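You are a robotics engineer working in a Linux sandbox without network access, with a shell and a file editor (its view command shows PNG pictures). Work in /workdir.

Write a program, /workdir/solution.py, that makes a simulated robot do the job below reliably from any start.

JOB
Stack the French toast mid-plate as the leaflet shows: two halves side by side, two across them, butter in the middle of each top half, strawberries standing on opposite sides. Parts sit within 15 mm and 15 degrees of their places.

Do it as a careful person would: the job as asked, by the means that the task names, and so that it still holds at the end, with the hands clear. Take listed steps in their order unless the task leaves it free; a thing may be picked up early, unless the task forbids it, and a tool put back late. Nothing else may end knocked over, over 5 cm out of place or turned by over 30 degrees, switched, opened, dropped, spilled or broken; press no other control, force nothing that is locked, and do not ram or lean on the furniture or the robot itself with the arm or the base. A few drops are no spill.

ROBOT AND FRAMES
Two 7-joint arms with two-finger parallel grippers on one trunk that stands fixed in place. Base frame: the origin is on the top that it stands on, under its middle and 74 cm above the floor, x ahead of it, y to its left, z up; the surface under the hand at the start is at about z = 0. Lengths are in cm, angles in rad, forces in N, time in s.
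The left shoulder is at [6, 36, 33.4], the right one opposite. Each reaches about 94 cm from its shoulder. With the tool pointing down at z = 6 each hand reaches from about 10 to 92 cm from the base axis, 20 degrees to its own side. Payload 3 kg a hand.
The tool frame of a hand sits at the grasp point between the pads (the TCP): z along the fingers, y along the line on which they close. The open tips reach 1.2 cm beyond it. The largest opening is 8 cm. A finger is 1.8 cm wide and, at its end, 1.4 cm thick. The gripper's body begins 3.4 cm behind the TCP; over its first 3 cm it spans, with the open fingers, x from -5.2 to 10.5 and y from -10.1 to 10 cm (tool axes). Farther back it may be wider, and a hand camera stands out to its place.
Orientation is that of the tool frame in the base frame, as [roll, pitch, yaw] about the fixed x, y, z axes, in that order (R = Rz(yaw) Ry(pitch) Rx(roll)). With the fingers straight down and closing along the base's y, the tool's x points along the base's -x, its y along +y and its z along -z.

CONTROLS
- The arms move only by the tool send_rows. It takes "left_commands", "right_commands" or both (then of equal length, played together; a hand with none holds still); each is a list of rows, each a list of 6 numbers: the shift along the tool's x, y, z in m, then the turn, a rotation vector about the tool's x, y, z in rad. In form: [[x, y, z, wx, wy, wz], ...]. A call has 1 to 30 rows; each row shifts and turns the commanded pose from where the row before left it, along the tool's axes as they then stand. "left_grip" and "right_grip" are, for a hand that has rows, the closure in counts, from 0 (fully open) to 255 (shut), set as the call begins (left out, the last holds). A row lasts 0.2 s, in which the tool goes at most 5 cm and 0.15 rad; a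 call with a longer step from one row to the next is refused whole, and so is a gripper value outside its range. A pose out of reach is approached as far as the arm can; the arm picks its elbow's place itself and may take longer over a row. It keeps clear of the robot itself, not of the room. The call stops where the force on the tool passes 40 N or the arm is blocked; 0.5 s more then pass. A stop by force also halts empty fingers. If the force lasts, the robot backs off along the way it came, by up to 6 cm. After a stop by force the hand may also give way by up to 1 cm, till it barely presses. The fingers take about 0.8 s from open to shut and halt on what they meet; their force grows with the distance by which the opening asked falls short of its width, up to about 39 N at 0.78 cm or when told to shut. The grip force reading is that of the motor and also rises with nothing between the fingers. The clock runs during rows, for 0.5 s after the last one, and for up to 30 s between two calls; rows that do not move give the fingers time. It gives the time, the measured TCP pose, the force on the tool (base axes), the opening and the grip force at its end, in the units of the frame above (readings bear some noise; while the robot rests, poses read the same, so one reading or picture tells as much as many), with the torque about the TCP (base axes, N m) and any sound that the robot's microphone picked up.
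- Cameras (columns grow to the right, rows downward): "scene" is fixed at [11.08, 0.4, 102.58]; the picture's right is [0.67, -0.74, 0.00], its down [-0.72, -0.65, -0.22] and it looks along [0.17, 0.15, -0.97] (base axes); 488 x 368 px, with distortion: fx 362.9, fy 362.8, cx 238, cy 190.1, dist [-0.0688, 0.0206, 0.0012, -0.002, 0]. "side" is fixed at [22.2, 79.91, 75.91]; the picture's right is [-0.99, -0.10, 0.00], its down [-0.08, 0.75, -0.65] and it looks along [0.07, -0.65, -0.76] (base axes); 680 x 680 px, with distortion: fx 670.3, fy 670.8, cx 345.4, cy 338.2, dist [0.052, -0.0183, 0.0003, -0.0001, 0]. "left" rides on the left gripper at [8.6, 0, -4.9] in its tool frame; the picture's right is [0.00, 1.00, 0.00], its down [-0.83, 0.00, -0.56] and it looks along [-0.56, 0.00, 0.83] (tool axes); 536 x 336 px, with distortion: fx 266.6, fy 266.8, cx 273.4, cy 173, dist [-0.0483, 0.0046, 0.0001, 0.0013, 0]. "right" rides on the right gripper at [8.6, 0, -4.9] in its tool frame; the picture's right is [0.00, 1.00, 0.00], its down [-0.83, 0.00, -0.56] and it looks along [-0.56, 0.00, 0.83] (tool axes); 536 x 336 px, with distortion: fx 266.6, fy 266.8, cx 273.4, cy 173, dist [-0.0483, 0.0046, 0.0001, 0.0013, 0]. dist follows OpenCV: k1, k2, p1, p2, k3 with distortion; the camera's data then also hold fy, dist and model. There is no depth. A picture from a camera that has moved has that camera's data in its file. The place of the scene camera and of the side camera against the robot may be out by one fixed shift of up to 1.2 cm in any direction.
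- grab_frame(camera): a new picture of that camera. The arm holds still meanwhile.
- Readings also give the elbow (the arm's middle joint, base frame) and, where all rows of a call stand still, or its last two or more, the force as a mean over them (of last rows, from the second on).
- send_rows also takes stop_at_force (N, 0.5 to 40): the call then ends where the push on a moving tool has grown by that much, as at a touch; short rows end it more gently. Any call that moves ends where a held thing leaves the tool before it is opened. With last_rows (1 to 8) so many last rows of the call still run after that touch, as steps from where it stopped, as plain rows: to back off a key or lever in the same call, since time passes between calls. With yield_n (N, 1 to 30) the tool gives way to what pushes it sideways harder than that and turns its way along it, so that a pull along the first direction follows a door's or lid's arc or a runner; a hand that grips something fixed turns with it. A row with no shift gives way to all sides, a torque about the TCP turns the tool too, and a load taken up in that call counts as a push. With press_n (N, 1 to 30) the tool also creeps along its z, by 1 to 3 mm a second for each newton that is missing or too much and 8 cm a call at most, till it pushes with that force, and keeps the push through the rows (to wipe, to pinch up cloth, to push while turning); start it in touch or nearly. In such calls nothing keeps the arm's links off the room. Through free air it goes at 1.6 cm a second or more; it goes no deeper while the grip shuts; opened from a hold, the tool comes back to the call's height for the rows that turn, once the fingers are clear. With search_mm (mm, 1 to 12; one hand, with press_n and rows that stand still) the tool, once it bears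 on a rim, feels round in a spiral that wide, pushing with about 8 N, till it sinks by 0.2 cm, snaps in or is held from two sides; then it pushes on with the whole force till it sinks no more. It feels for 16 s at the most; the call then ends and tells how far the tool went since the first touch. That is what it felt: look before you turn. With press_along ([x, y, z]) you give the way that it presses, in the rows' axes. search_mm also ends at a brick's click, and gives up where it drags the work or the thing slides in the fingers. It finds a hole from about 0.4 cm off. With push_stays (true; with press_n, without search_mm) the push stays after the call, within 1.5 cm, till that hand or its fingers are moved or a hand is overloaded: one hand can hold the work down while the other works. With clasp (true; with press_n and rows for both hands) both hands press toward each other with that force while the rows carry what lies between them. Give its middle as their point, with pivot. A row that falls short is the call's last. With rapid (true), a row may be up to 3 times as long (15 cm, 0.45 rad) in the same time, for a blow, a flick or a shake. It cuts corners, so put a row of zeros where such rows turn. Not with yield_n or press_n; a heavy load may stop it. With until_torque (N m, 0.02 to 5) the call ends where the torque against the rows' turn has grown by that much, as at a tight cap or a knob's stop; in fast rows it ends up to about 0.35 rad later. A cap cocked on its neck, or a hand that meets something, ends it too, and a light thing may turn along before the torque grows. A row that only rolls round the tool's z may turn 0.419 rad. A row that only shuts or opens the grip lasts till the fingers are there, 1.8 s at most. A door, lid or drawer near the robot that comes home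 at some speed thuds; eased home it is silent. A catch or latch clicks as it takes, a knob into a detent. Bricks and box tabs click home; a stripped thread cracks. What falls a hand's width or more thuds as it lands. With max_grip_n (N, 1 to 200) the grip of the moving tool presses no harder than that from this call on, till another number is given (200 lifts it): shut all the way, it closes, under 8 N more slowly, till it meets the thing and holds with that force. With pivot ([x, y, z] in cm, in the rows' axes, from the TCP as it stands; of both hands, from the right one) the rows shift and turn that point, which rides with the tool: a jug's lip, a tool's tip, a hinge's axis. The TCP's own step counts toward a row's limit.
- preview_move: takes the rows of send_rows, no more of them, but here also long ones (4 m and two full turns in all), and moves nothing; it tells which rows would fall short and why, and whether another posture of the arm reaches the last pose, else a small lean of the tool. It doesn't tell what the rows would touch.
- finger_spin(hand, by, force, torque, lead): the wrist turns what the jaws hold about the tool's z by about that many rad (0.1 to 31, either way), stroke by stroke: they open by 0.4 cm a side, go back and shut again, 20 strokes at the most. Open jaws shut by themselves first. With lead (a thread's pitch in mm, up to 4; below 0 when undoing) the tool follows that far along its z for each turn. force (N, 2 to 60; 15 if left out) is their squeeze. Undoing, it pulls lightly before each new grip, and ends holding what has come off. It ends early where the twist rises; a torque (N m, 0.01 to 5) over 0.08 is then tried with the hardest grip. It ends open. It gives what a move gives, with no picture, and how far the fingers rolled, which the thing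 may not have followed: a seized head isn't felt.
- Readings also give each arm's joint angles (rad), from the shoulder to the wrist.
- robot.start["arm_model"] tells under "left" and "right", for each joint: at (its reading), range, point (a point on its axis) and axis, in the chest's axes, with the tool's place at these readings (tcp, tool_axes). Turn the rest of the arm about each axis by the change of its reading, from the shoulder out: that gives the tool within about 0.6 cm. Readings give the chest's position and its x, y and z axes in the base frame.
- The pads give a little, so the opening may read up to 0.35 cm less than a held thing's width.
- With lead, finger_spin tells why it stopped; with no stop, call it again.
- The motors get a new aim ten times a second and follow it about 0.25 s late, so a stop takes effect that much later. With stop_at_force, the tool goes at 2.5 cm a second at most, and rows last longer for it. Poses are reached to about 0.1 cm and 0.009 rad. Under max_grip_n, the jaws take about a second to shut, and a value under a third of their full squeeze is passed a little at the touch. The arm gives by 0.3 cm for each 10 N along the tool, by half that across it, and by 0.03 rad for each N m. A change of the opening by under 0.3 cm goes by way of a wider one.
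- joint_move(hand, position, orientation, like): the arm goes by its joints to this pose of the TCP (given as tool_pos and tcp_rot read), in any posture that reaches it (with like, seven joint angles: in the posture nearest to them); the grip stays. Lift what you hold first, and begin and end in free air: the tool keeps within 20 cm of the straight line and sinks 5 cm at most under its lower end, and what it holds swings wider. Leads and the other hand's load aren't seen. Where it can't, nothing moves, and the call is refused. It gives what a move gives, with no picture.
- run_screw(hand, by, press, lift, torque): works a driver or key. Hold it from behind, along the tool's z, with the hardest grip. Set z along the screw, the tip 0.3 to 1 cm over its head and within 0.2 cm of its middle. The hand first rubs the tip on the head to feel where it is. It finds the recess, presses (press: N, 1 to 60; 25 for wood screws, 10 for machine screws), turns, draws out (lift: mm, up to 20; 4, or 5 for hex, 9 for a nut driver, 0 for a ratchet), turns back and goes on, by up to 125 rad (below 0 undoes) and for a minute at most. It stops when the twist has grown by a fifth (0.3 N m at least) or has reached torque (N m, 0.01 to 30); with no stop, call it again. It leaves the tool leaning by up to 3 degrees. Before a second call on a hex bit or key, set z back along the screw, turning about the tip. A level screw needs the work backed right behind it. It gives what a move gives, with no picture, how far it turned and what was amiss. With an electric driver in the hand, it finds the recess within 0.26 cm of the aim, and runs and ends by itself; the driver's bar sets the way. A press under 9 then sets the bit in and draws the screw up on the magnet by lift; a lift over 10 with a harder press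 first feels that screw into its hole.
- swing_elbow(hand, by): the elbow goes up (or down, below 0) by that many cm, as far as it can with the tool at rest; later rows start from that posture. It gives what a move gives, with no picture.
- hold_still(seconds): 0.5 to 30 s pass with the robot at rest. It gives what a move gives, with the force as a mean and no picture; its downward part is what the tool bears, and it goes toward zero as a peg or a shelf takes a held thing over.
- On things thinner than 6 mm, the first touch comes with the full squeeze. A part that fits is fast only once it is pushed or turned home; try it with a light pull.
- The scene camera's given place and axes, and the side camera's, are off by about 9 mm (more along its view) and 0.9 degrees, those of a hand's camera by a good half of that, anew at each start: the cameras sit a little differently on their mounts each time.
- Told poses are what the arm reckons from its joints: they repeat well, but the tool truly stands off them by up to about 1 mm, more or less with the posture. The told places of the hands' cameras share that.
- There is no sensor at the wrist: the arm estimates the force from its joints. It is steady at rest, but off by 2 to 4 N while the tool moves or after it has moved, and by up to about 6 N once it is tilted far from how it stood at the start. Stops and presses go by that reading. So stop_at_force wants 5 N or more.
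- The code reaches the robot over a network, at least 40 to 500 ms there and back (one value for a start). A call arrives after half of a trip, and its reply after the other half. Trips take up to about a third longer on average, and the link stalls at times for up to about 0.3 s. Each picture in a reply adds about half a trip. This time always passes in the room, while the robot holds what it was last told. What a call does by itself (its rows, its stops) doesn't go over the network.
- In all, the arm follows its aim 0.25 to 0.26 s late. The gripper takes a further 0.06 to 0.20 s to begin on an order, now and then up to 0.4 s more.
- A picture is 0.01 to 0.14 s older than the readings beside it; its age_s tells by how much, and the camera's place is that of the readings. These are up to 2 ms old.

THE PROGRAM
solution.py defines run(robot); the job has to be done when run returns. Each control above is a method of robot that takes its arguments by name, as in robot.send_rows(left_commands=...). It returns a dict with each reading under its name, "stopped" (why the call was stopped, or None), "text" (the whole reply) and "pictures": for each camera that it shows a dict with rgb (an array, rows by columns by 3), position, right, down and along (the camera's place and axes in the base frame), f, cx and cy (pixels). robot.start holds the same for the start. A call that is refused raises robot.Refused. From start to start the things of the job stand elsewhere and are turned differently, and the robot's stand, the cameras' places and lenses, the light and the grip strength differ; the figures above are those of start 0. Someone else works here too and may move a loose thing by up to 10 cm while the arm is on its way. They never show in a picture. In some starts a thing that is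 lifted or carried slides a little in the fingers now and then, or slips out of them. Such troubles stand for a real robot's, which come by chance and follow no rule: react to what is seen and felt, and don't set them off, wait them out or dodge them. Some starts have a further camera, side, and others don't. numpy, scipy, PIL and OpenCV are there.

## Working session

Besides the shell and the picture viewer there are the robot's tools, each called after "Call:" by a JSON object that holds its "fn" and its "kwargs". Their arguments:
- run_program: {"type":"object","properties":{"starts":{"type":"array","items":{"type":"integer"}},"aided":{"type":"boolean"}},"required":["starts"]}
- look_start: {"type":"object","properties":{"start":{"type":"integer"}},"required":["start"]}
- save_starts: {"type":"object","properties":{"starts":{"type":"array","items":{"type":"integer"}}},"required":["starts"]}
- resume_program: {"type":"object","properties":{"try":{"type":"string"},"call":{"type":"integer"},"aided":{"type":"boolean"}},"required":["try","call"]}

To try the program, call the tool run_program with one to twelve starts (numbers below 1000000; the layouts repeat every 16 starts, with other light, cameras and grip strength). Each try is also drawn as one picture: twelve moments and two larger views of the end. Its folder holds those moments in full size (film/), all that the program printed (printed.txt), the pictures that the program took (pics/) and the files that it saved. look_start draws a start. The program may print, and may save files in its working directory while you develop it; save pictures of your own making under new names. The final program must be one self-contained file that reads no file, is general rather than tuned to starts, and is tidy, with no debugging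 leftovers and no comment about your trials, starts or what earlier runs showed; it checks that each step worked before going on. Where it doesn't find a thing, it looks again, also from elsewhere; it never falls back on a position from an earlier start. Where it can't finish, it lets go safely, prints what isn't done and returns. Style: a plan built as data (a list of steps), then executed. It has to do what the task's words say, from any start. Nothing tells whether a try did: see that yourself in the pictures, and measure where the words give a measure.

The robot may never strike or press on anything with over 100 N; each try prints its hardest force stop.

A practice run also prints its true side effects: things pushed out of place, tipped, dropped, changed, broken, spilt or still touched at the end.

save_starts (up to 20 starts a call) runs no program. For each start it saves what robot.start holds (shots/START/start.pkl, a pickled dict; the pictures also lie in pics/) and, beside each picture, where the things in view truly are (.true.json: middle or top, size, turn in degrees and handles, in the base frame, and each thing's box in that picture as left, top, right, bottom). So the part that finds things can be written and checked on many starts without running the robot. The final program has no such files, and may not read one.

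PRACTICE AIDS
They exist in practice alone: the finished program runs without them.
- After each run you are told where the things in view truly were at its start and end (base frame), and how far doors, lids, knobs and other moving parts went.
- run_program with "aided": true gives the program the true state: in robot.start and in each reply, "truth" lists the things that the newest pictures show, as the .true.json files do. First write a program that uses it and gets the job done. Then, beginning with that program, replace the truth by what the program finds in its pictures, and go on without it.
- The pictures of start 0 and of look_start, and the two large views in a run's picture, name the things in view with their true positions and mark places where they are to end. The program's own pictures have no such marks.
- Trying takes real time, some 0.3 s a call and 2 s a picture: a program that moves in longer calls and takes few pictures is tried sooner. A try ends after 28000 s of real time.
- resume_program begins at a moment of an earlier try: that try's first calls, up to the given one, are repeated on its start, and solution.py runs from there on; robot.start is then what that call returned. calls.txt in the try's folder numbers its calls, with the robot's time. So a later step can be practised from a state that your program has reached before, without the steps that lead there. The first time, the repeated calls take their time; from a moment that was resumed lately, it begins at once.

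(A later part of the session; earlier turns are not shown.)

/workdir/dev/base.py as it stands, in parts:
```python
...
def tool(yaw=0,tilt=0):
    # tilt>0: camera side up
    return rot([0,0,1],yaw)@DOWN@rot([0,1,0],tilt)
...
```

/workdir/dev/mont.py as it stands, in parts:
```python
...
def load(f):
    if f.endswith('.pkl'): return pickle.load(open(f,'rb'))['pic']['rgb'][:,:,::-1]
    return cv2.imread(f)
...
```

```bash
mkdir -p /workdir/src; cd /workdir/src; cat > p1_basics.py <<'EOF'
"""Stack French toast on the plate as the leaflet shows.

Lengths are in cm and poses in the robot's base frame. The hand cameras find the things, a small planner chooses
hand, grasp and path for each move, and each part is looked at again once it has been set down.
"""
from dataclasses import dataclass, field, replace

import cv2
import numpy as np
from scipy import ndimage, optimize
from scipy.spatial.transform import Rotation

HANDS = ("left", "right")
X, Y, UP = np.eye(3)


# ---------------------------------------------------------------- geometry

def unit(v):
    return v / np.maximum(np.linalg.norm(v, axis=-1, keepdims=True), 1e-9)


def dot(a, b):
    return (a * b).sum(-1)


def apply(R, v):
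    return (R @ v[..., None])[..., 0]


def inverse(R):
    return np.swapaxes(R, -1, -2)


def spin(axis, angle):
    """Rotation matrices about one unit axis by any array of angles (rad)."""
    k = np.cross(np.eye(3), axis)
    angle = np.asarray(angle, float)[..., None, None]
    return np.eye(3) + np.sin(angle) * k + (1 - np.cos(angle)) * (k @ k)


def turn(axis, degrees):
    return spin(axis, np.radians(degrees))


def from_vector(v):
    return Rotation.from_rotvec(np.array(v, float)).as_matrix()


def to_vector(R):
    return Rotation.from_matrix(R).as_rotvec()


def turn_size(R):
    return np.arccos(np.clip((np.trace(R, axis1=-2, axis2=-1) - 1) / 2, -1, 1))


def between(a, b):
    """The shortest rotation that takes direction a to direction b."""
    axis = np.cross(a, b)
    return spin(unit(axis) if np.linalg.norm(axis) > 1e-8 else X, np.arctan2(np.linalg.norm(axis), a @ b))


def tool_turn(yaw, lean=0.0):
    """Fingers down, turned by yaw and leant about the closing line (above 0 lifts the camera), in degrees."""
    return turn(UP, yaw) @ np.diag([-1.0, 1.0, -1.0]) @ turn(Y, lean)


def lattice(*axes):
    return np.stack(np.meshgrid(*axes, indexing="ij"), -1).reshape(-1, len(axes)).astype(float)


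def rings(profile, count):
    """Points of a body of revolution from its (radius, height) pairs."""
    angles = np.linspace(0, 2 * np.pi, count, endpoint=False)
    return np.array([(r * np.cos(a), r * np.sin(a), z) for r, z in profile for a in angles])


def rounded_box(size, radius):
    directions = unit(lattice([0, 1], [0, 1], [0, 1])[1:])
    corner = np.array(size) / 2 - radius + radius * directions
    return (lattice([-1, 1], [-1, 1], [-1, 1])[:, None] * corner).reshape(-1, 3)


def box_distance(points, centre, R, half):
    d = np.abs((points - centre) @ R) - half
    return np.linalg.norm(np.maximum(d, 0), axis=-1) + np.minimum(d.max(-1), 0)


def column_distance(points, centre, radius, low, high):
    out = np.hypot(points[..., 0] - centre[0], points[..., 1] - centre[1]) - radius
    over = np.maximum(points[..., 2] - high, low - points[..., 2])
    return np.hypot(np.maximum(out, 0), np.maximum(over, 0)) + np.minimum(np.maximum(out, over), 0)


def dish_distance(points, centre, profile):
    """Signed distance to the upper surface of a round dish with this (radius, height) profile."""
    rz = np.stack([np.hypot(points[..., 0] - centre[0], points[..., 1] - centre[1]), points[..., 2]], -1)
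    nearest = np.inf
    for a, b in zip(profile, profile[1:]):
        share = np.clip((rz - a) @ (b - a) / ((b - a) @ (b - a)), 0, 1)
        nearest = np.minimum(nearest, np.linalg.norm(rz - a - share[..., None] * (b - a), axis=-1))
    return np.where(rz[..., 1] < np.interp(rz[..., 0], *profile.T, right=-np.inf), -nearest, nearest)


EOF
cat > p2_arm.py <<'EOF'
# ---------------------------------------------------------------- the robot's shape and kinematics

CAMERA_AT = np.array([8.6, 0.0, -4.9])
CAMERA_ALONG = unit(np.array([-0.56, 0.0, 0.83]))
TIP = 1.2
FINGER_HALF_WIDTH = 0.9
WIDEST = 8.0
FINGER = np.vstack([lattice([-0.9, 0, 0.9], [0, 0.7, 1.4], [TIP]), lattice([-0.9, 0, 0.9], [0, 1.45], [0.4, -0.5]),
                    lattice([-1.0, 0, 1.0], [1.9], [-1.4]), lattice([-1.2, 0, 1.2], [2.3], [-2.4])])
HAND_BODY = np.vstack([
    lattice([-1.7, 0, 1.7], np.linspace(-9.6, 9.6, 13), [-3.4]),
    lattice([-2.3, 2.3], np.linspace(-10.1, 10.1, 11), [-4.8]),
    lattice([-2.6, 2.6], np.linspace(-10.1, 10.1, 7), [-7.5, -10.0]),
    lattice([-5.2, -4.1, -3.0], [-1.7, 0, 1.7], [-4.5]), lattice([-5.2], [-1.7, 1.7], [-6.5, -8.5]),
    *(lattice([x], [-1.3, 0, 1.3], [z]) for x, z in ((5.0, -6.3), (7.1, -5.3), (8.75, -4.2), (10.5, -6.4)))])
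LINK_RADII = np.array([5.5, 6.5, 6.0, 7.0, 5.5, 5.5, 7.5, 7.0, 7.5])
JOINT_MARGIN = np.array([0.1, 0.15, 0.15, 0.03, 0.12, 0.08, 0.12])
JOINT_COMFORT = np.array([0.5, 0.6, 0.5, 0.15, 0.5, 0.4, 0.5])


def finger_points(gap):
    """Points of both fingers in the tool frame, for any array of openings."""
    one = FINGER + np.asarray(gap, float)[..., None, None] / 2 * Y
    return np.concatenate([one, one * [1, -1, 1]], -2)


def hand_points(p, R, gap):
    fingers = finger_points(np.broadcast_to(gap, len(p)))
    local = np.concatenate([fingers, np.broadcast_to(HAND_BODY, (len(p), *HAND_BODY.shape))], 1)
    return p[:, None] + local @ inverse(R)


def angle_about(axis, u, v):
    return np.arctan2(np.cross(u, v) @ axis, dot(u, v) - (u @ axis) * (v @ axis))


def two_turns(a, b, u, v):
    """Both pairs of angles about the axes a and b that take u to v, on a new first axis; NaN where there is none."""
    ab, av, bu = a @ b, v @ a, u @ b
    along_a, along_b = (ab * bu - av) / (ab * ab - 1), (ab * av - bu) / (ab * ab - 1)
    rest = (dot(u, u) - along_a ** 2 - along_b ** 2 - 2 * along_a * along_b * ab) / (1 - ab * ab)
    across = np.sqrt(np.where(rest >= 0, rest, np.nan))
    middle = along_a[..., None] * a + along_b[..., None] * b + np.stack([across, -across])[..., None] * np.cross(a, b)
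    return angle_about(a, middle, v), angle_about(b, u, middle)


class Arm:
    """Kinematics of one arm from the robot's own model; all methods work on arrays of poses or postures."""

    def __init__(self, start, hand):
        model = start["arm_model"][hand]
        chest, axes = np.array(start["chest position"]), np.array(start["chest axes"])
        self.at = np.array(model["at"])
        self.low, self.high = np.array(model["range"]).T
        self.low[3] = max(self.low[3], 0.6)  # short of the stretched elbow
        self.points = chest + np.array(model["point"]) @ axes
        self.axes = unit(np.array(model["axis"]) @ axes)
        self.tcp = chest + np.array(model["tcp"]) @ axes
        self.tool = Rotation.from_matrix((np.array(model["tool_axes"]) @ axes).T).as_matrix()
        self.base = self.points[0, :2]

    def frames(self, q):
        """Tool position and orientation, and a point and the axis of each joint."""
        R, t = np.tile(np.eye(3), (len(q), 1, 1)), np.zeros((len(q), 3))
        points, axes = [], []
        for point, axis, angle in zip(self.points, self.axes, (q - self.at).T):
            points.append(R @ point + t)
            axes.append(R @ axis)
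            R = R @ spin(axis, angle)
            t = points[-1] - R @ point
        return R @ self.tcp + t, R @ self.tool, np.stack(points, 1), np.stack(axes, 1)

    def link_balls(self, q):
        """Centres of balls of LINK_RADII that cover the arm from the hand to the elbow."""
        p, R, points, axes = self.frames(q)
        back, elbow, wrist = -R[:, :, 2], points[:, 3], points[:, 4]
        return np.stack([p + 13 * back, p + 18 * back, p + 25 * back, wrist, wrist + 6 * axes[:, 5],
                         wrist - 6 * axes[:, 5], 0.7 * wrist + 0.3 * elbow, 0.4 * wrist + 0.6 * elbow, elbow], 1)

    def strain(self, q):
        """Cost of postures: it grows near the joints' ends and with a swung elbow, and is endless beyond the ends."""
        margin = np.minimum(q - self.low, self.high - q)
        cost = (np.maximum(1 - margin / JOINT_COMFORT, 0) ** 2).sum(-1) + 0.6 * q[..., 2] ** 2 + 0.08 * q[..., 4] ** 2
        return np.where((margin > JOINT_MARGIN).all(-1), cost, np.inf)

    def postures(self, p, R):
        """The easiest posture for each tool pose and its cost, solved in closed form over the last joint's range."""
        a, shoulder, elbow, wrist = self.axes, self.points[0], self.points[3], self.points[4]
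        last = np.linspace(self.low[6] + 0.15, self.high[6] - 0.15, 36) - self.at[6]
        whole = (R @ self.tool.T)[:, None]
        six = whole @ spin(a[6], -last)
        reach = p[:, None] + whole @ (self.points[6] - self.tcp) + six @ (wrist - self.points[6]) - shoulder
        fore, upper = wrist - elbow, shoulder - elbow
        cosine = (fore @ fore + upper @ upper - dot(reach, reach)) / (2 * np.linalg.norm(fore) * np.linalg.norm(upper))
        bend = np.arccos(np.where(np.abs(cosine) <= 1, cosine, np.nan))
        folded = angle_about(a[3], fore, upper)
        fourth = folded - np.sign(folded) * bend
        fifth, sixth = two_turns(a[4], a[5], -apply(inverse(six), reach), spin(a[3], -fourth) @ upper - fore)
        three = six @ spin(a[5], -sixth) @ spin(a[4], -fifth) @ spin(a[3], -fourth)
        first, second = two_turns(a[0], a[1], a[2], three @ a[2])
        third = angle_about(a[2], a[1], spin(a[1], -second) @ spin(a[0], -first) @ three @ a[1])
        q = self.at + np.stack(np.broadcast_arrays(first, second, third, fourth, fifth, sixth, last), -1)
        middle = (self.low + self.high) / 2
        q = (q - middle + np.pi) % (2 * np.pi) - np.pi + middle
        cost = self.strain(q) + np.maximum(12 - reach[..., 2] - shoulder[2], 0) ** 2
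        q, cost = np.moveaxis(q, 2, 0).reshape(len(p), -1, 7), np.moveaxis(cost, 2, 0).reshape(len(p), -1)
        best = np.arange(len(p)), cost.argmin(1)
        return np.nan_to_num(q[best]), cost[best]

    def follow(self, q, ps, Rs):
        """Postures along a row of close tool poses, moving the joints as little as will do; None where one ends."""
        q, postures = np.array([q], float), []
        for p, R in zip(ps, Rs):
            for _ in range(2):
                at, facing, points, axes = (item[0] for item in self.frames(q))
                error = np.concatenate([(p - at) / 30, to_vector(R @ facing.T)])
                jacobian = np.hstack([np.cross(axes, at - points) / 30, axes]).T
                q = q + jacobian.T @ np.linalg.solve(jacobian @ jacobian.T + 1e-4 * np.eye(6), error)
            if np.linalg.norm(error) > 0.03 or not np.isfinite(self.strain(q)[0]):
                return None
            postures.append(q[0])
        return np.array(postures)


def densify(poses, step=2.5, angle=0.12):
    """Poses along straight lines through the given ones, no further apart than step and angle; without the first."""
    ps, Rs = [], []
    for (p, R), (p_next, R_next) in zip(poses, poses[1:]):
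        swing = to_vector(R.T @ R_next)
        count = int(np.ceil(max(np.linalg.norm(p_next - p) / step, np.linalg.norm(swing) / angle, 1e-3)))
        share = np.arange(1, count + 1)[:, None] / count
        ps.append(p + share * (p_next - p))
        Rs.append(R @ from_vector(share * swing))
    return np.concatenate(ps), np.concatenate(Rs)


EOF
cd ..; cat > dev/t_ik.py <<'EOF'
import pickle,time
exec(open('/workdir/src/p1_basics.py').read()+open('/workdir/src/p2_arm.py').read())
np.set_printoptions(precision=2,suppress=True,linewidth=200)
for s in (0,13):
  d=pickle.load(open(f'/workdir/shots/{s}/start.pkl','rb'))
  for h in HANDS:
    a=Arm(d,h)
    rng=np.random.default_rng(0); N=1000
    p=rng.uniform([12,-50,2],[50,50,25],(N,3)); R=tool_turn(rng.uniform(-180,180,N),rng.uniform(-40,55,N))
    t=time.time(); q,c=a.postures(p,R); t=time.time()-t; ok=np.isfinite(c)
    pp,RR,_,_=a.frames(q[ok]); print(h,t,ok.mean(),np.abs(pp-p[ok]).max(),turn_size(inverse(RR)@R[ok]).max())
    print(a.postures(np.array([d[h+'_tool_pos']]),tool_turn(np.array([0]))),d[h+'_joint angles'])
a=Arm(d,'right')
for r in (12,16,20,24,28,32):
    for z in (2,10,20):
        L=np.array([0,15,30,45,55]); q,c=a.postures(np.tile([6+r,-36,z],(5,1)).astype(float),tool_turn(np.zeros(5),L)); print(r,z,c,end=' | ')
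    print()
EOF
python3 dev/t_ik.py
```

```text
left 0.37581372261047363 0.767 0.010567407401225637 5.16191365590357e-08
(array([[-0.23, -0.52, -0.02,  2.7 , -0.01,  0.96, -0.24]]), array([0.])) [-0.253, -0.515, 0.003, 2.698, 0.002, 0.958, -0.251]
right 0.28395843505859375 0.801 0.007150959468567919 2.9802322387695312e-08
(array([[ 0.43,  0.38,  0.24,  1.53, -0.09,  1.25,  0.69]]), array([0.04])) [0.571, 0.37, 0.073, 1.531, -0.028, 1.243, 0.648]
left 0.29897022247314453 0.767 0.00456694229373511 4.2146848510894035e-08
(array([[ 0.69,  0.36, -0.15,  1.58,  0.06,  1.2 ,  0.53]]), array([0.01])) [0.513, 0.36, 0.063, 1.578, -0.023, 1.204, 0.579]
right 0.28247880935668945 0.801 0.011114783508105575 4.2146848510894035e-08
(array([[-1.4 , -0.25, -0.11,  2.6 , -0.04,  0.79, -1.48]]), array([0.01])) [-1.473, -0.25, -0.04, 2.604, -0.016, 0.787, -1.503]
12 2 [ inf 0.59 1.59 0.43 0.01] | 12 10 [ inf 2.67  inf 1.52 1.14] | 12 20 [ inf  inf  inf 1.01 0.13] | 
16 2 [0.73 0.76 1.02 0.02 0.01] | 16 10 [1.86  inf 2.11 0.47 0.36] | 16 20 [ inf  inf 1.23 0.04 0.05] | 
20 2 [0.41 1.05 0.13 0.02 0.01] | 20 10 [1.99  inf 0.55 1.07 0.13] | 20 20 [ inf 1.88 0.14 0.04 0.15] | 
24 2 [0.3  0.41 0.02 0.02 0.01] | 24 10 [1.85 1.56 0.29 0.24 0.07] | 24 20 [ inf 0.52 0.02 0.11 0.67] | 
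28 2 [0.17 0.01 0.02 0.01 0.01] | 28 10 [1.72 0.16 1.06 0.1  0.04] | 28 20 [1.12 0.02 0.05 0.43 0.61] | 
32 2 [0.01 0.01 0.01 0.01 0.01] | 32 10 [0.37 0.75 0.2  0.05 0.03] | 32 20 [0.15 0.03 0.14 0.91 0.16] | 
```

```bash
cd /workdir/src; python3 - <<'EOF'
s=open('p2_arm.py').read()
a=s.index('    def strain(self, q):'); b=s.index('    def follow(self')
s=s[:a]+'''    def strain(self, q):
        """Cost of postures: it grows near the joints' ends and with a swung elbow, and leaps beyond the ends."""
        margin = np.minimum(q - self.low, self.high - q)
        cost = (np.maximum(1 - margin / JOINT_COMFORT, 0) ** 2).sum(-1) + 0.6 * q[..., 2] ** 2 + 0.08 * q[..., 4] ** 2
        return np.nan_to_num(cost + NO_WAY * (margin < JOINT_MARGIN).any(-1), nan=np.inf)

    def postures(self, p, R):
        """The easiest posture for each tool pose and its cost, from a coarse and a fine sweep of the last joint."""
        q, _ = self.solve(p, R, np.linspace(self.low[6] + 0.15, self.high[6] - 0.15, 30))
        return self.solve(p, R, q[:, 6:] + np.linspace(-0.12, 0.12, 9))

    def solve(self, p, R, last_joint):
        """Closed-form inverse kinematics: the easiest posture among those with the given values of the last joint."""
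        a, shoulder, elbow, wrist = self.axes, self.points[0], self.points[3], self.points[4]
        last = last_joint - self.at[6]
        whole = (R @ self.tool.T)[:, None]
        six = whole @ spin(a[6], -last)
        reach = p[:, None] + whole @ (self.points[6] - self.tcp) + six @ (wrist - self.points[6]) - shoulder
        fore, upper = wrist - elbow, shoulder - elbow
        cosine = (fore @ fore + upper @ upper - dot(reach, reach)) / (2 * np.linalg.norm(fore) * np.linalg.norm(upper))
        folded = angle_about(a[3], fore, upper)
        fourth = folded - np.sign(folded) * np.arccos(np.where(np.abs(cosine) <= 1, cosine, np.nan))
        fifth, sixth = two_turns(a[4], a[5], -apply(inverse(six), reach), spin(a[3], -fourth) @ upper - fore)
        three = six @ spin(a[5], -sixth) @ spin(a[4], -fifth) @ spin(a[3], -fourth)
        first, second = two_turns(a[0], a[1], a[2], three @ a[2])
        third = angle_about(a[2], a[1], spin(a[1], -second) @ spin(a[0], -first) @ three @ a[1])
        q = self.at + np.stack(np.broadcast_arrays(first, second, third, fourth, fifth, sixth, last), -1)
        middle = (self.low + self.high) / 2
        q = (q - middle + np.pi) % (2 * np.pi) - np.pi + middle
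        cost = self.strain(q) + np.maximum(12 - reach[..., 2] - shoulder[2], 0) ** 2
        q, cost = np.moveaxis(q, 2, 0).reshape(len(p), -1, 7), np.moveaxis(cost, 2, 0).reshape(len(p), -1)
        best = np.arange(len(p)), cost.argmin(1)
        return np.nan_to_num(q[best]), cost[best]

'''+s[b:]
s=s.replace("not np.isfinite(self.strain(q)[0])","self.strain(q)[0] >= NO_WAY")
s=s.replace("JOINT_COMFORT = np.array([0.5, 0.6, 0.5, 0.15, 0.5, 0.4, 0.5])\n","JOINT_COMFORT = np.array([0.5, 0.6, 0.5, 0.15, 0.5, 0.4, 0.5])\nNO_WAY = 100.0\n")
open('p2_arm.py','w').write(s)
EOF
cat > p3_things.py <<'EOF'
# ---------------------------------------------------------------- the things and the room they take

PLATE_RADIUS, PLATE_RIM, PLATE_FLOOR = 12.8, 2.1, 0.5
PLATE_PROFILE = np.array([(0, PLATE_FLOOR), (9.8, PLATE_FLOOR), (11.6, PLATE_RIM), (12.9, PLATE_RIM), (12.91, 0)])
PAN_RADIUS, PAN_RIM = 15.2, 4.6
PAN_PROFILE = np.array([(0, 0.5), (11.6, 0.5), (14.3, PAN_RIM + 0.4), (15.7, PAN_RIM + 0.4), (15.71, 0)])
BOARD_SIZE = np.array([14.0, 18.0, 1.2])
BERRY_PROFILE = [(1.1, -1.8), (1.5, -1.35), (1.6, -0.7), (1.45, 0.1), (1.05, 1.1), (0.4, 1.8)]
WORK_DEPTH = 52.0


@dataclass(frozen=True, eq=False)
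class Kind:
    name: str
    count: int
    size: np.ndarray
    shape: np.ndarray   # points whose hull is the part
    waist: np.ndarray   # where to hold it
    symmetry: float     # degrees about its upright axis after which it looks the same
    settles: float      # degrees of tilt from which it comes to rest the right way up


TOAST = Kind("toast half", 4, np.array([9.9, 4.9, 2.2]), rounded_box([9.9, 4.9, 2.2], 0.45), np.zeros(3), 180, 45)
BUTTER = Kind("butter", 2, np.array([2.6, 2.6, 1.6]), rounded_box([2.6, 2.6, 1.6], 0.15), np.zeros(3), 90, 40)
BERRY = Kind("strawberry", 2, np.array([3.2, 3.2, 3.6]), rings(BERRY_PROFILE, 20), -0.65 * UP, 15, 24)


@dataclass(eq=False)
class Part:
    kind: Kind
    p: np.ndarray
    R: np.ndarray
    doubt: float = 0.0  # how ill it matches the pictures

    @property
    def tilt(self):
        return np.degrees(np.arccos(np.clip(self.R[2, 2], -1, 1)))

    @property
    def yaw(self):
        return np.degrees(np.arctan2(self.R[1, 0], self.R[0, 0]))

    def points(self):
        return self.p + self.kind.shape @ self.R.T

    def distance(self, points):
        if self.kind is not BERRY:
            return box_distance(points, self.p, self.R, self.kind.size / 2)
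        ends = [np.linalg.norm(points - self.p - z * self.R[:, 2], axis=-1) - r for z, r in ((-0.55, 1.7), (0.7, 1.2))]
        return np.minimum(*ends)


@dataclass
class Scene:
    """What is known of the table."""
    bases: list
    plate: np.ndarray = None
    pan: np.ndarray = None
    board: tuple = None
    parts: list = field(default_factory=list)
    bare: np.ndarray = None  # points of the table with nothing on them, each with the room around it

    def floor(self, p):
        """Height of the table, dish or board under a point."""
        for centre, profile in ((self.plate, PLATE_PROFILE), (self.pan, PAN_PROFILE)):
            if centre is not None and np.linalg.norm(p[:2] - centre) < profile[-1, 0]:
                return np.interp(np.linalg.norm(p[:2] - centre), *profile.T)
        if self.board and box_distance(np.append(p[:2], 0.5), *self.board, BOARD_SIZE / 2) < 0:
            return BOARD_SIZE[2]
        return 0.0

    def clearances(self, points, without=None):
        """Signed distances of points to the things around, one row for each."""
        x, z = points[..., 0], points[..., 2]
        body = [box_distance(points, np.array([-1.0, 0, 5]), np.eye(3), np.array([7.0, 3, 5])),
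                column_distance(points, (0, 0), 5.0, -1, 6), column_distance(points, (-1, 0), 3.0, -1, 150)]
        for base in self.bases:
            body += [column_distance(points, base, 6.3, -1, 40), column_distance(points, base, 12.0, 26, 41),
                     column_distance(points, base - [2.5, 0], 10.0, -1, 2.5)]
        rows = [z, np.min(body, 0) - 1.0, 0.85 * (WORK_DEPTH + 0.5 * np.minimum(z, 26) - x)]
        rows += [dish_distance(points, centre, profile)
                 for centre, profile in ((self.plate, PLATE_PROFILE), (self.pan, PAN_PROFILE)) if centre is not None]
        if self.board:
            rows.append(box_distance(points, *self.board, BOARD_SIZE / 2 + [0.15, 0.15, 0]))
        return np.array(rows + [part.distance(points) for part in self.parts if part is not without])

    def hand_clearances(self, p, R, gap, without=None):
        return self.clearances(hand_points(p, R, gap), without).min(-1)

    def link_clearance(self, arm, q):
        """Least room between the arm's links and the things, for each posture; the robot itself minds its body."""
        rows = self.clearances(arm.link_balls(q)) - LINK_RADII
        rows[1] += 3.0
        return rows.min((0, 2))


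EOF
cat > p5_motion.py <<'EOF'
# ---------------------------------------------------------------- moving

class Trouble(Exception):
    """A move did not go as planned."""


class Hands:
    """The robot's controls, in terms of tool poses (position, rotation matrix)."""

    def __init__(self, robot):
        self.robot = robot
        self.reading = robot.start
        self.arms = {hand: Arm(robot.start, hand) for hand in HANDS}
        self.aim = {hand: self.pose(hand) for hand in HANDS}
        self.mount = {hand: np.zeros(6) for hand in HANDS}

    def pose(self, hand):
        turned = Rotation.from_euler("xyz", self.reading[f"{hand}_tcp_rot"]).as_matrix()
        return np.array(self.reading[f"{hand}_tool_pos"]), turned

    def joints(self, hand):
        return np.array(self.reading[f"{hand}_joint angles"])

    def gap(self, hand):
        return self.reading[f"{hand}_finger_gap"]

    def squeeze(self, hand):
        return self.reading[f"{hand}_grip_force"]

    def rows(self, hand, poses, step, angle):
        start = self.aim[hand]
        ps, Rs = densify([start, *poses], step, angle)
        before_p, before_R = np.vstack([start[0], ps[:-1]]), np.concatenate([start[1][None], Rs[:-1]])
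        return np.hstack([apply(inverse(before_R), ps - before_p) / 100, to_vector(inverse(before_R) @ Rs)]).tolist()

    def reaches(self, hand, poses):
        """Whether the robot expects to get through these poses from where the hand is."""
        for step, angle in ((4, 0.25), (8, 0.5), (20, 1.0), (400, 4.0)):
            rows = self.rows(hand, poses, step, angle)
            if len(rows) <= 30:
                break
        try:
            return "fall short" not in self.robot.preview_move(**{f"{hand}_commands": rows})["text"]
        except self.robot.Refused:
            return False

    def arrive(self, hand, goal):
        p, R = self.pose(hand)
        there = np.linalg.norm(p - goal[0]) < 0.45 and turn_size(R.T @ goal[1]) < 0.04
        self.aim[hand] = goal if there and not self.reading["stopped"] else (p, R)
        if self.reading["stopped"] or not there:
            raise Trouble(self.reading["stopped"] or f"the {hand} hand fell short")

    def move(self, hand, poses, step=3.5, angle=0.13, gap=None, **options):
        rows = self.rows(hand, poses, step, angle)
        if gap is not None:
            options[f"{hand}_grip"] = closure(gap)
        for first in range(0, len(rows), 30):
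            self.reading = self.robot.send_rows(**{f"{hand}_commands": rows[first:first + 30]}, **options)
            if self.reading["stopped"]:
                break
        self.arrive(hand, poses[-1])

    def swing(self, hand, pose, posture):
        """Goes by the joints, to end in this posture."""
        try:
            self.reading = self.robot.joint_move(hand=hand, position=pose[0].tolist(), like=posture.tolist(),
                                                 orientation=Rotation.from_matrix(pose[1]).as_euler("xyz").tolist())
        except self.robot.Refused as refusal:
            raise Trouble(str(refusal)) from None
        self.arrive(hand, pose)

    def grip(self, hand, gap):
        for _ in range(2):
            self.reading = self.robot.send_rows(**{f"{hand}_commands": [[0.0] * 6], f"{hand}_grip": closure(gap)})
            if not self.reading["stopped"]:
                break
            self.aim[hand] = self.pose(hand)

    def look(self, hand):
        picture = self.robot.grab_frame(camera=hand)["pictures"][hand]
        return View(picture, self.mount[hand], self.pose(hand), self.gap(hand))


def closure(gap):
    return int(round(255 * (1 - np.clip(gap / WIDEST, 0, 1))))


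EOF
cd ..; cat > dev/collect.py <<'EOF'
import pickle,time
exec(''.join(open(f'/workdir/src/{n}.py').read() for n in ('p1_basics','p2_arm','p3_things','p5_motion')))
np.set_printoptions(precision=2,suppress=True,linewidth=200)
def run(robot):
    H=Hands(robot); sc=Scene([a.base for a in H.arms.values()]); out=[]; truth={}
    def note(r):
        for t in r['truth']: truth[(t['name'],round(t['centre'][0]),round(t['centre'][1]))]=t
    note(robot.start)
    def snap(h,tag):
        r=robot.grab_frame(camera=h); note(r); p=r['pictures'][h]
        out.append(dict(tag=tag,hand=h,pic=p,pose=H.pose(h),gap=H.gap(h)))
    def go(h,p,R,q=None):
        a=H.arms[h]
        if q is None: q,c=a.postures(p[None],R[None]); q=q[0]
        p0,R0=H.aim[h]
        try:
            ps,Rs=densify([(p0,R0),(p,R)]); qs=a.follow(H.joints(h),ps,Rs)
            if qs is not None and a.strain(qs)[-1]<a.strain(q)+.5 and sc.hand_clearances(ps,Rs,8).min()>2 and H.reaches(h,[(p,R)]):
                H.move(h,[(p,R)]); print('rows',h,H.joints(h),qs[-1]); return True
            if p0[2]<18: H.move(h,[(np.array([*(p0[:2]+unit(p0[:2]-a.base)*4),20]),R0)])
            H.swing(h,(p,R),q); print('swing',h,H.joints(h),q); return True
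        except Trouble as e:
            print('TROUBLE',e,p,q); return False
    def park(h):
        s=1 if h=='left' else -1
        go(h,np.array([32.,s*62,34]),tool_turn(s*45))
    def view(h,target,dist,yaw,lean):
        R=tool_turn(yaw,lean); return target-R@(CAMERA_AT+dist*CAMERA_ALONG),R
    def look(h,target,dist,n,tag,leans=(0,15,30)):
        L=lattice(np.arange(-180,180,20),leans); R=tool_turn(L[:,0],L[:,1]); p=target-R@(CAMERA_AT+dist*CAMERA_ALONG)
        a=H.arms[h]; q,c=a.postures(p,R); c=c+100*(sc.hand_clearances(p,R,8).min(0)<2)+100*(sc.link_clearance(a,q)<1)+L[:,1]*.01
        ray=R@CAMERA_ALONG
        for k in range(n):
            for _ in range(3):
                i=np.argmin(c)
                if c[i]>50: return
                c[i]=200
                if go(h,p[i],R[i],q[i]): snap(h,tag); break
            c+=4*np.maximum(1-np.linalg.norm(ray-ray[i],axis=1)/.75,0)
    for h in HANDS:
        p,R=H.pose(h)
        if p[0]>40: H.move(h,[(np.array([40,p[1],max(p[2],34)]),R)])
    park('right'); park('left')
    find=lambda n:[t for t in list(truth.values()) if n in t['name']]
    pl=np.array(find('plate')[0]['centre']); sc.plate=pl[:2]
    for h,ys in (('left',(42,14)),('right',(-48,-18))):
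        for y in ys: go(h,np.array([32.,y,35]),tool_turn(0,25)); snap(h,'survey')
        look(h,pl,30,3,'cal')
        if h=='left':
            ts=sorted(find('toast'),key=lambda t:t['centre'][1])
            for t in (ts[0],ts[-1]): look(h,np.array(t['centre']),22,2,('toast',t['centre']),(10,20,30))
        else:
            for t in find('butter')+find('straw'): look(h,np.array(t['centre']),20,2,(t['name'],t['centre']))
        park(h)
    pickle.dump(dict(views=out,truth=list(truth.values())),open('data.pkl','wb'))
EOF
cp dev/collect.py solution.py
```

```text
(no output)
```

Call:
{"fn": "run_program", "kwargs": {"starts": [13], "aided": true}}

```text
start 13: the program ran to its end; ended at 110 s after 72 calls; force stops 0; side effects: none; picture: runs/007_start13/film.png
truly, at the start (base frame, cm): breakfast plate middle [31.2, -16.2, 1.1], turned -94.0 degrees; french toast half middle [36.5, 20.7, 1.6], turned -133.0 degrees; french toast half middle [34.3, 7.1, 1.6], turned -134.0 degrees; butter piece middle [17.6, -49.3, 1.3], turned 98.0 degrees; hulled strawberry middle [22.7, -55.6, 1.3], turned 42.0 degrees; french toast half middle [19.4, 7.5, 1.1], turned -56.0 degrees; french toast half middle [42.2, 15.0, 1.6], turned -137.0 degrees; butter piece middle [15.6, -53.8, 0.8], turned 89.0 degrees; hulled strawberry middle [32.3, -34.8, 3.0], turned -49.0 degrees; serving leaflet middle [62.2, -6.0, 13.3], turned -92.0 degrees; teal t-shirt middle [13.9, -95.9, 3.3], its own corners (two of the hem, then the upper outer ends) [[18.4, -95.3, 0.3], [14.3, -94.6, 0.1], [9.2, -88.7, 0.1], [15.9, -106.1, 0.1]], the middle of its top edge [8.5, -97.3, 0.7], 21% lying open; large skillet middle [41.4, 19.9, 3.6], turned -135.0 degrees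; folded yellow t-shirt middle [41.5, -95.5, 3.1], turned -89.0 degrees; folded yellow t-shirt middle [42.5, -95.0, 1.0], turned -91.0 degrees
truly, at the end (base frame, cm): breakfast plate middle [31.2, -16.2, 1.1], turned -94.0 degrees; french toast half middle [36.5, 20.7, 1.6], turned -133.0 degrees; french toast half middle [34.3, 7.1, 1.6], turned -134.0 degrees; butter piece middle [17.6, -49.3, 1.3], turned 98.0 degrees; hulled strawberry middle [22.7, -55.6, 1.3], turned 42.0 degrees; french toast half middle [19.4, 7.5, 1.1], turned -56.0 degrees; french toast half middle [42.2, 15.0, 1.6], turned -137.0 degrees; butter piece middle [15.6, -53.8, 0.8], turned 89.0 degrees; hulled strawberry middle [32.3, -34.8, 3.0], turned -49.0 degrees; striped towel middle [51.0, -62.3, 0.5], its own corners [[43.3, -48.0, 0.1], [42.4, -76.3, 0.1], [62.6, -76.4, 0.1], [60.4, -47.9, 0.1]], 48% lying open; garnish board middle [26.2, -43.0, 0.6], turned 0.0 degrees
0.49  0.12  2.81  0.04  1.07 -0.07] [ 0.54 -0.49  0.13  2.81  0.06  1.07 -0.08]
swing right [ 1.1  -0.27 -0.37  2.7  -0.15  0.7  -3.34] [ 1.08 -0.27 -0.35  2.7  -0.14  0.7  -3.34]
swing right [ 0.36 -0.29 -1.1   2.88  2.56 -0.47  1.56] [ 0.36 -0.3  -1.09  2.88  2.54 -0.47  1.58]
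TROUBLE the right hand fell short [ 20.19 -49.3   12.98] [ 0.59 -0.32 -1.11  2.89  2.5  -0.48  0.09]
TROUBLE the right hand fell short [ 20.03 -50.18  12.98] [-2.18 -0.32  1.15  2.87 -2.49 -0.49 -1.28]
TROUBLE the right hand fell short [ 19.58 -50.96  12.98] [ 0.57 -0.32 -1.18  2.86  2.49 -0.49  0.71]
TROUBLE the right hand fell short [ 17.4  -56.92  12.21] [-1.03 -0.17 -0.04  2.87 -0.02  0.96 -0.  ]
TROUBLE the right hand fell short [ 16.23 -57.35  12.21] [-1.13 -0.18 -0.06  2.89  0.12  0.95  0.12]
TROUBLE the right hand fell short [ 18.36 -56.11  12.21] [-0.97 -0.18  0.03  2.89 -0.15  0.94 -0.13]
TROUBLE the right hand fell short [ 17.58 -52.14  12.48] [-2.37 -0.3   1.19  2.88 -2.48 -0.47 -2.5 ]
TROUBLE the right hand fell short [ 18.03 -52.92  12.48] [ 0.54 -0.3  -1.27  2.85  2.47 -0.48 -0.44]
TROUBLE the right hand fell short [ 18.19 -53.8   12.48] [ 0.59 -0.31 -1.33  2.83  2.45 -0.49 -0.1 ]
TROUBLE the right hand fell short [ 26.08 -56.83  12.71] [-0.63 -0.07 -0.08  2.74 -0.22  0.98 -0.19]
TROUBLE the right hand fell short [ 22.07 -59.15  12.71] [-1.08 -0.12 -0.03  2.81  0.38  0.92  0.33]
TROUBLE the right hand fell short [ 26.3  -55.6   12.71] [-0.56 -0.11 -0.06  2.8  -0.38  0.93 -0.32]
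TROUBLE the right hand fell short [ 22.21 -55.42  13.25] [-1.3  -0.11  0.01  2.88 -2.36 -0.3  -1.69]
TROUBLE the right hand fell short [ 22.3  -55.26  13.25] [-1.43 -0.17  0.22  2.9  -2.39 -0.24 -1.22]
TROUBLE the right hand fell short [ 22.44 -55.15  13.25] [-0.31 -0.17 -0.21  2.9   2.39 -0.24  1.24]
TROUBLE the right hand fell short [ 35.68 -33.57  14.41] [ 0.04 -0.08  0.1   2.69 -0.11  1.05 -0.13]
TROUBLE the right hand fell short [ 35.68 -36.03  14.41] [-0.16 -0.09  0.09  2.7   0.17  1.04  0.15]
TROUBLE the right hand fell short [ 35.06 -37.11  14.41] [-0.15 -0.13 -0.02  2.76  0.3   1.    0.3 ]
TROUBLE the right hand fell short [ 31.81 -34.62  14.95] [ 0.69 -0.18 -0.28  2.85  2.43 -0.35  1.43]
TROUBLE the right hand fell short [ 31.78 -34.8   14.95] [ 0.86 -0.26 -0.53  2.88  2.4  -0.32  1.02]
swing right [-0.62 -0.2   0.32  2.86 -2.42 -0.34 -1.33] [-0.62 -0.2   0.32  2.86 -2.43 -0.34 -1.31]
swing right [-0.76 -0.57 -0.03  2.6  -0.02  1.11  0.02] [-0.79 -0.57  0.01  2.6   0.    1.11 -0.  ]
```

```bash
cd /workdir; cat runs/007*/printed.txt | cut -c1-200
```

```text
rows right [-1.3  -0.64  0.47  2.6   0.29  1.15 -0.25] [-1.3  -0.64  0.47  2.59  0.3   1.15 -0.26]
rows left [-0.07 -0.71 -0.63  2.58 -0.42  1.2   0.36] [-0.09 -0.7  -0.62  2.58 -0.42  1.19  0.36]
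rows left [ 0.28 -0.66 -0.38  2.56 -0.22  1.66  0.05] [ 0.29 -0.67 -0.39  2.56 -0.23  1.66  0.06]
rows left [ 0.55 -0.42  0.01  2.42  0.23  1.52  0.51] [ 0.57 -0.42  0.    2.42  0.23  1.51  0.51]
rows left [ 0.8   0.29  0.19  2.03 -0.07  0.84 -1.76] [ 0.79  0.28  0.21  2.03 -0.08  0.83 -1.76]
rows left [ 0.97  0.03  0.16  2.38 -0.01  0.73  0.1 ] [ 1.01  0.03  0.12  2.38 -0.01  0.73  0.09]
swing left [ 0.84  0.48  0.36  1.75 -0.21  0.95 -3.25] [ 0.89  0.48  0.3   1.75 -0.17  0.94 -3.28]
rows left [ 0.56 -0.08  0.24  2.79  0.01  0.26 -3.05] [ 0.6  -0.08  0.2   2.78 -0.01  0.26 -3.03]
rows left [ 0.34 -0.06  0.47  2.65 -0.11  0.7  -0.5 ] [ 0.32 -0.06  0.48  2.64 -0.1   0.7  -0.51]
rows left [ 0.24 -0.23  0.24  2.83  0.12  0.71  0.02] [ 0.16 -0.24  0.32  2.83  0.15  0.72  0.01]
rows left [ 0.39 -0.25  0.05  2.92 -0.37  0.42 -1.67] [ 0.39 -0.25  0.06  2.92 -0.36  0.42 -1.68]
swing left [-0.77 -0.57 -0.02  2.61 -0.01  1.11  0.01] [-0.79 -0.57  0.01  2.6   0.    1.11 -0.  ]
rows right [-1.01 -0.69  0.59  2.53  0.11  1.58 -0.63] [-1.01 -0.69  0.58  2.53  0.11  1.58 -0.63]
swing right [ 0.45 -0.49  0.03  2.48  0.2   1.55  0.42] [ 0.47 -0.49  0.01  2.47  0.2   1.55  0.43]
rows right [ 0.82 -0.36 -0.37  2.78 -0.19  0.71 -2.18] [ 0.84 -0.36 -0.39  2.78 -0.21  0.71 -2.16]
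rows right [ 0.56 -0.49  0.12  2.81  0.04  1.07 -0.07] [ 0.54 -0.49  0.13  2.81  0.06  1.07 -0.08]
swing right [ 1.1  -0.27 -0.37  2.7  -0.15  0.7  -3.34] [ 1.08 -0.27 -0.35  2.7  -0.14  0.7  -3.34]
swing right [ 0.36 -0.29 -1.1   2.88  2.56 -0.47  1.56] [ 0.36 -0.3  -1.09  2.88  2.54 -0.47  1.58]
TROUBLE the right hand fell short [ 20.19 -49.3   12.98] [ 0.59 -0.32 -1.11  2.89  2.5  -0.48  0.09]
TROUBLE the right hand fell short [ 20.03 -50.18  12.98] [-2.18 -0.32  1.15  2.87 -2.49 -0.49 -1.28]
TROUBLE the right hand fell short [ 19.58 -50.96  12.98] [ 0.57 -0.32 -1.18  2.86  2.49 -0.49  0.71]
TROUBLE the right hand fell short [ 17.4  -56.92  12.21] [-1.03 -0.17 -0.04  2.87 -0.02  0.96 -0.  ]
TROUBLE the right hand fell short [ 16.23 -57.35  12.21] [-1.13 -0.18 -0.06  2.89  0.12  0.95  0.12]
TROUBLE the right hand fell short [ 18.36 -56.11  12.21] [-0.97 -0.18  0.03  2.89 -0.15  0.94 -0.13]
TROUBLE the right hand fell short [ 17.58 -52.14  12.48] [-2.37 -0.3   1.19  2.88 -2.48 -0.47 -2.5 ]
TROUBLE the right hand fell short [ 18.03 -52.92  12.48] [ 0.54 -0.3  -1.27  2.85  2.47 -0.48 -0.44]
TROUBLE the right hand fell short [ 18.19 -53.8   12.48] [ 0.59 -0.31 -1.33  2.83  2.45 -0.49 -0.1 ]
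TROUBLE the right hand fell short [ 26.08 -56.83  12.71] [-0.63 -0.07 -0.08  2.74 -0.22  0.98 -0.19]
TROUBLE the right hand fell short [ 22.07 -59.15  12.71] [-1.08 -0.12 -0.03  2.81  0.38  0.92  0.33]
TROUBLE the right hand fell short [ 26.3  -55.6   12.71] [-0.56 -0.11 -0.06  2.8  -0.38  0.93 -0.32]
TROUBLE the right hand fell short [ 22.21 -55.42  13.25] [-1.3  -0.11  0.01  2.88 -2.36 -0.3  -1.69]
TROUBLE the right hand fell short [ 22.3  -55.26  13.25] [-1.43 -0.17  0.22  2.9  -2.39 -0.24 -1.22]
TROUBLE the right hand fell short [ 22.44 -55.15  13.25] [-0.31 -0.17 -0.21  2.9   2.39 -0.24  1.24]
TROUBLE the right hand fell short [ 35.68 -33.57  14.41] [ 0.04 -0.08  0.1   2.69 -0.11  1.05 -0.13]
TROUBLE the right hand fell short [ 35.68 -36.03  14.41] [-0.16 -0.09  0.09  2.7   0.17  1.04  0.15]
TROUBLE the right hand fell short [ 35.06 -37.11  14.41] [-0.15 -0.13 -0.02  2.76  0.3   1.    0.3 ]
TROUBLE the right hand fell short [ 31.81 -34.62  14.95] [ 0.69 -0.18 -0.28  2.85  2.43 -0.35  1.43]
TROUBLE the right hand fell short [ 31.78 -34.8   14.95] [ 0.86 -0.26 -0.53  2.88  2.4  -0.32  1.02]
swing right [-0.62 -0.2   0.32  2.86 -2.42 -0.34 -1.33] [-0.62 -0.2   0.32  2.86 -2.43 -0.34 -1.31]
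swing right [-0.76 -0.57 -0.03  2.6  -0.02  1.11  0.02] [-0.79 -0.57  0.01  2.6   0.    1.11 -0.  ]
```

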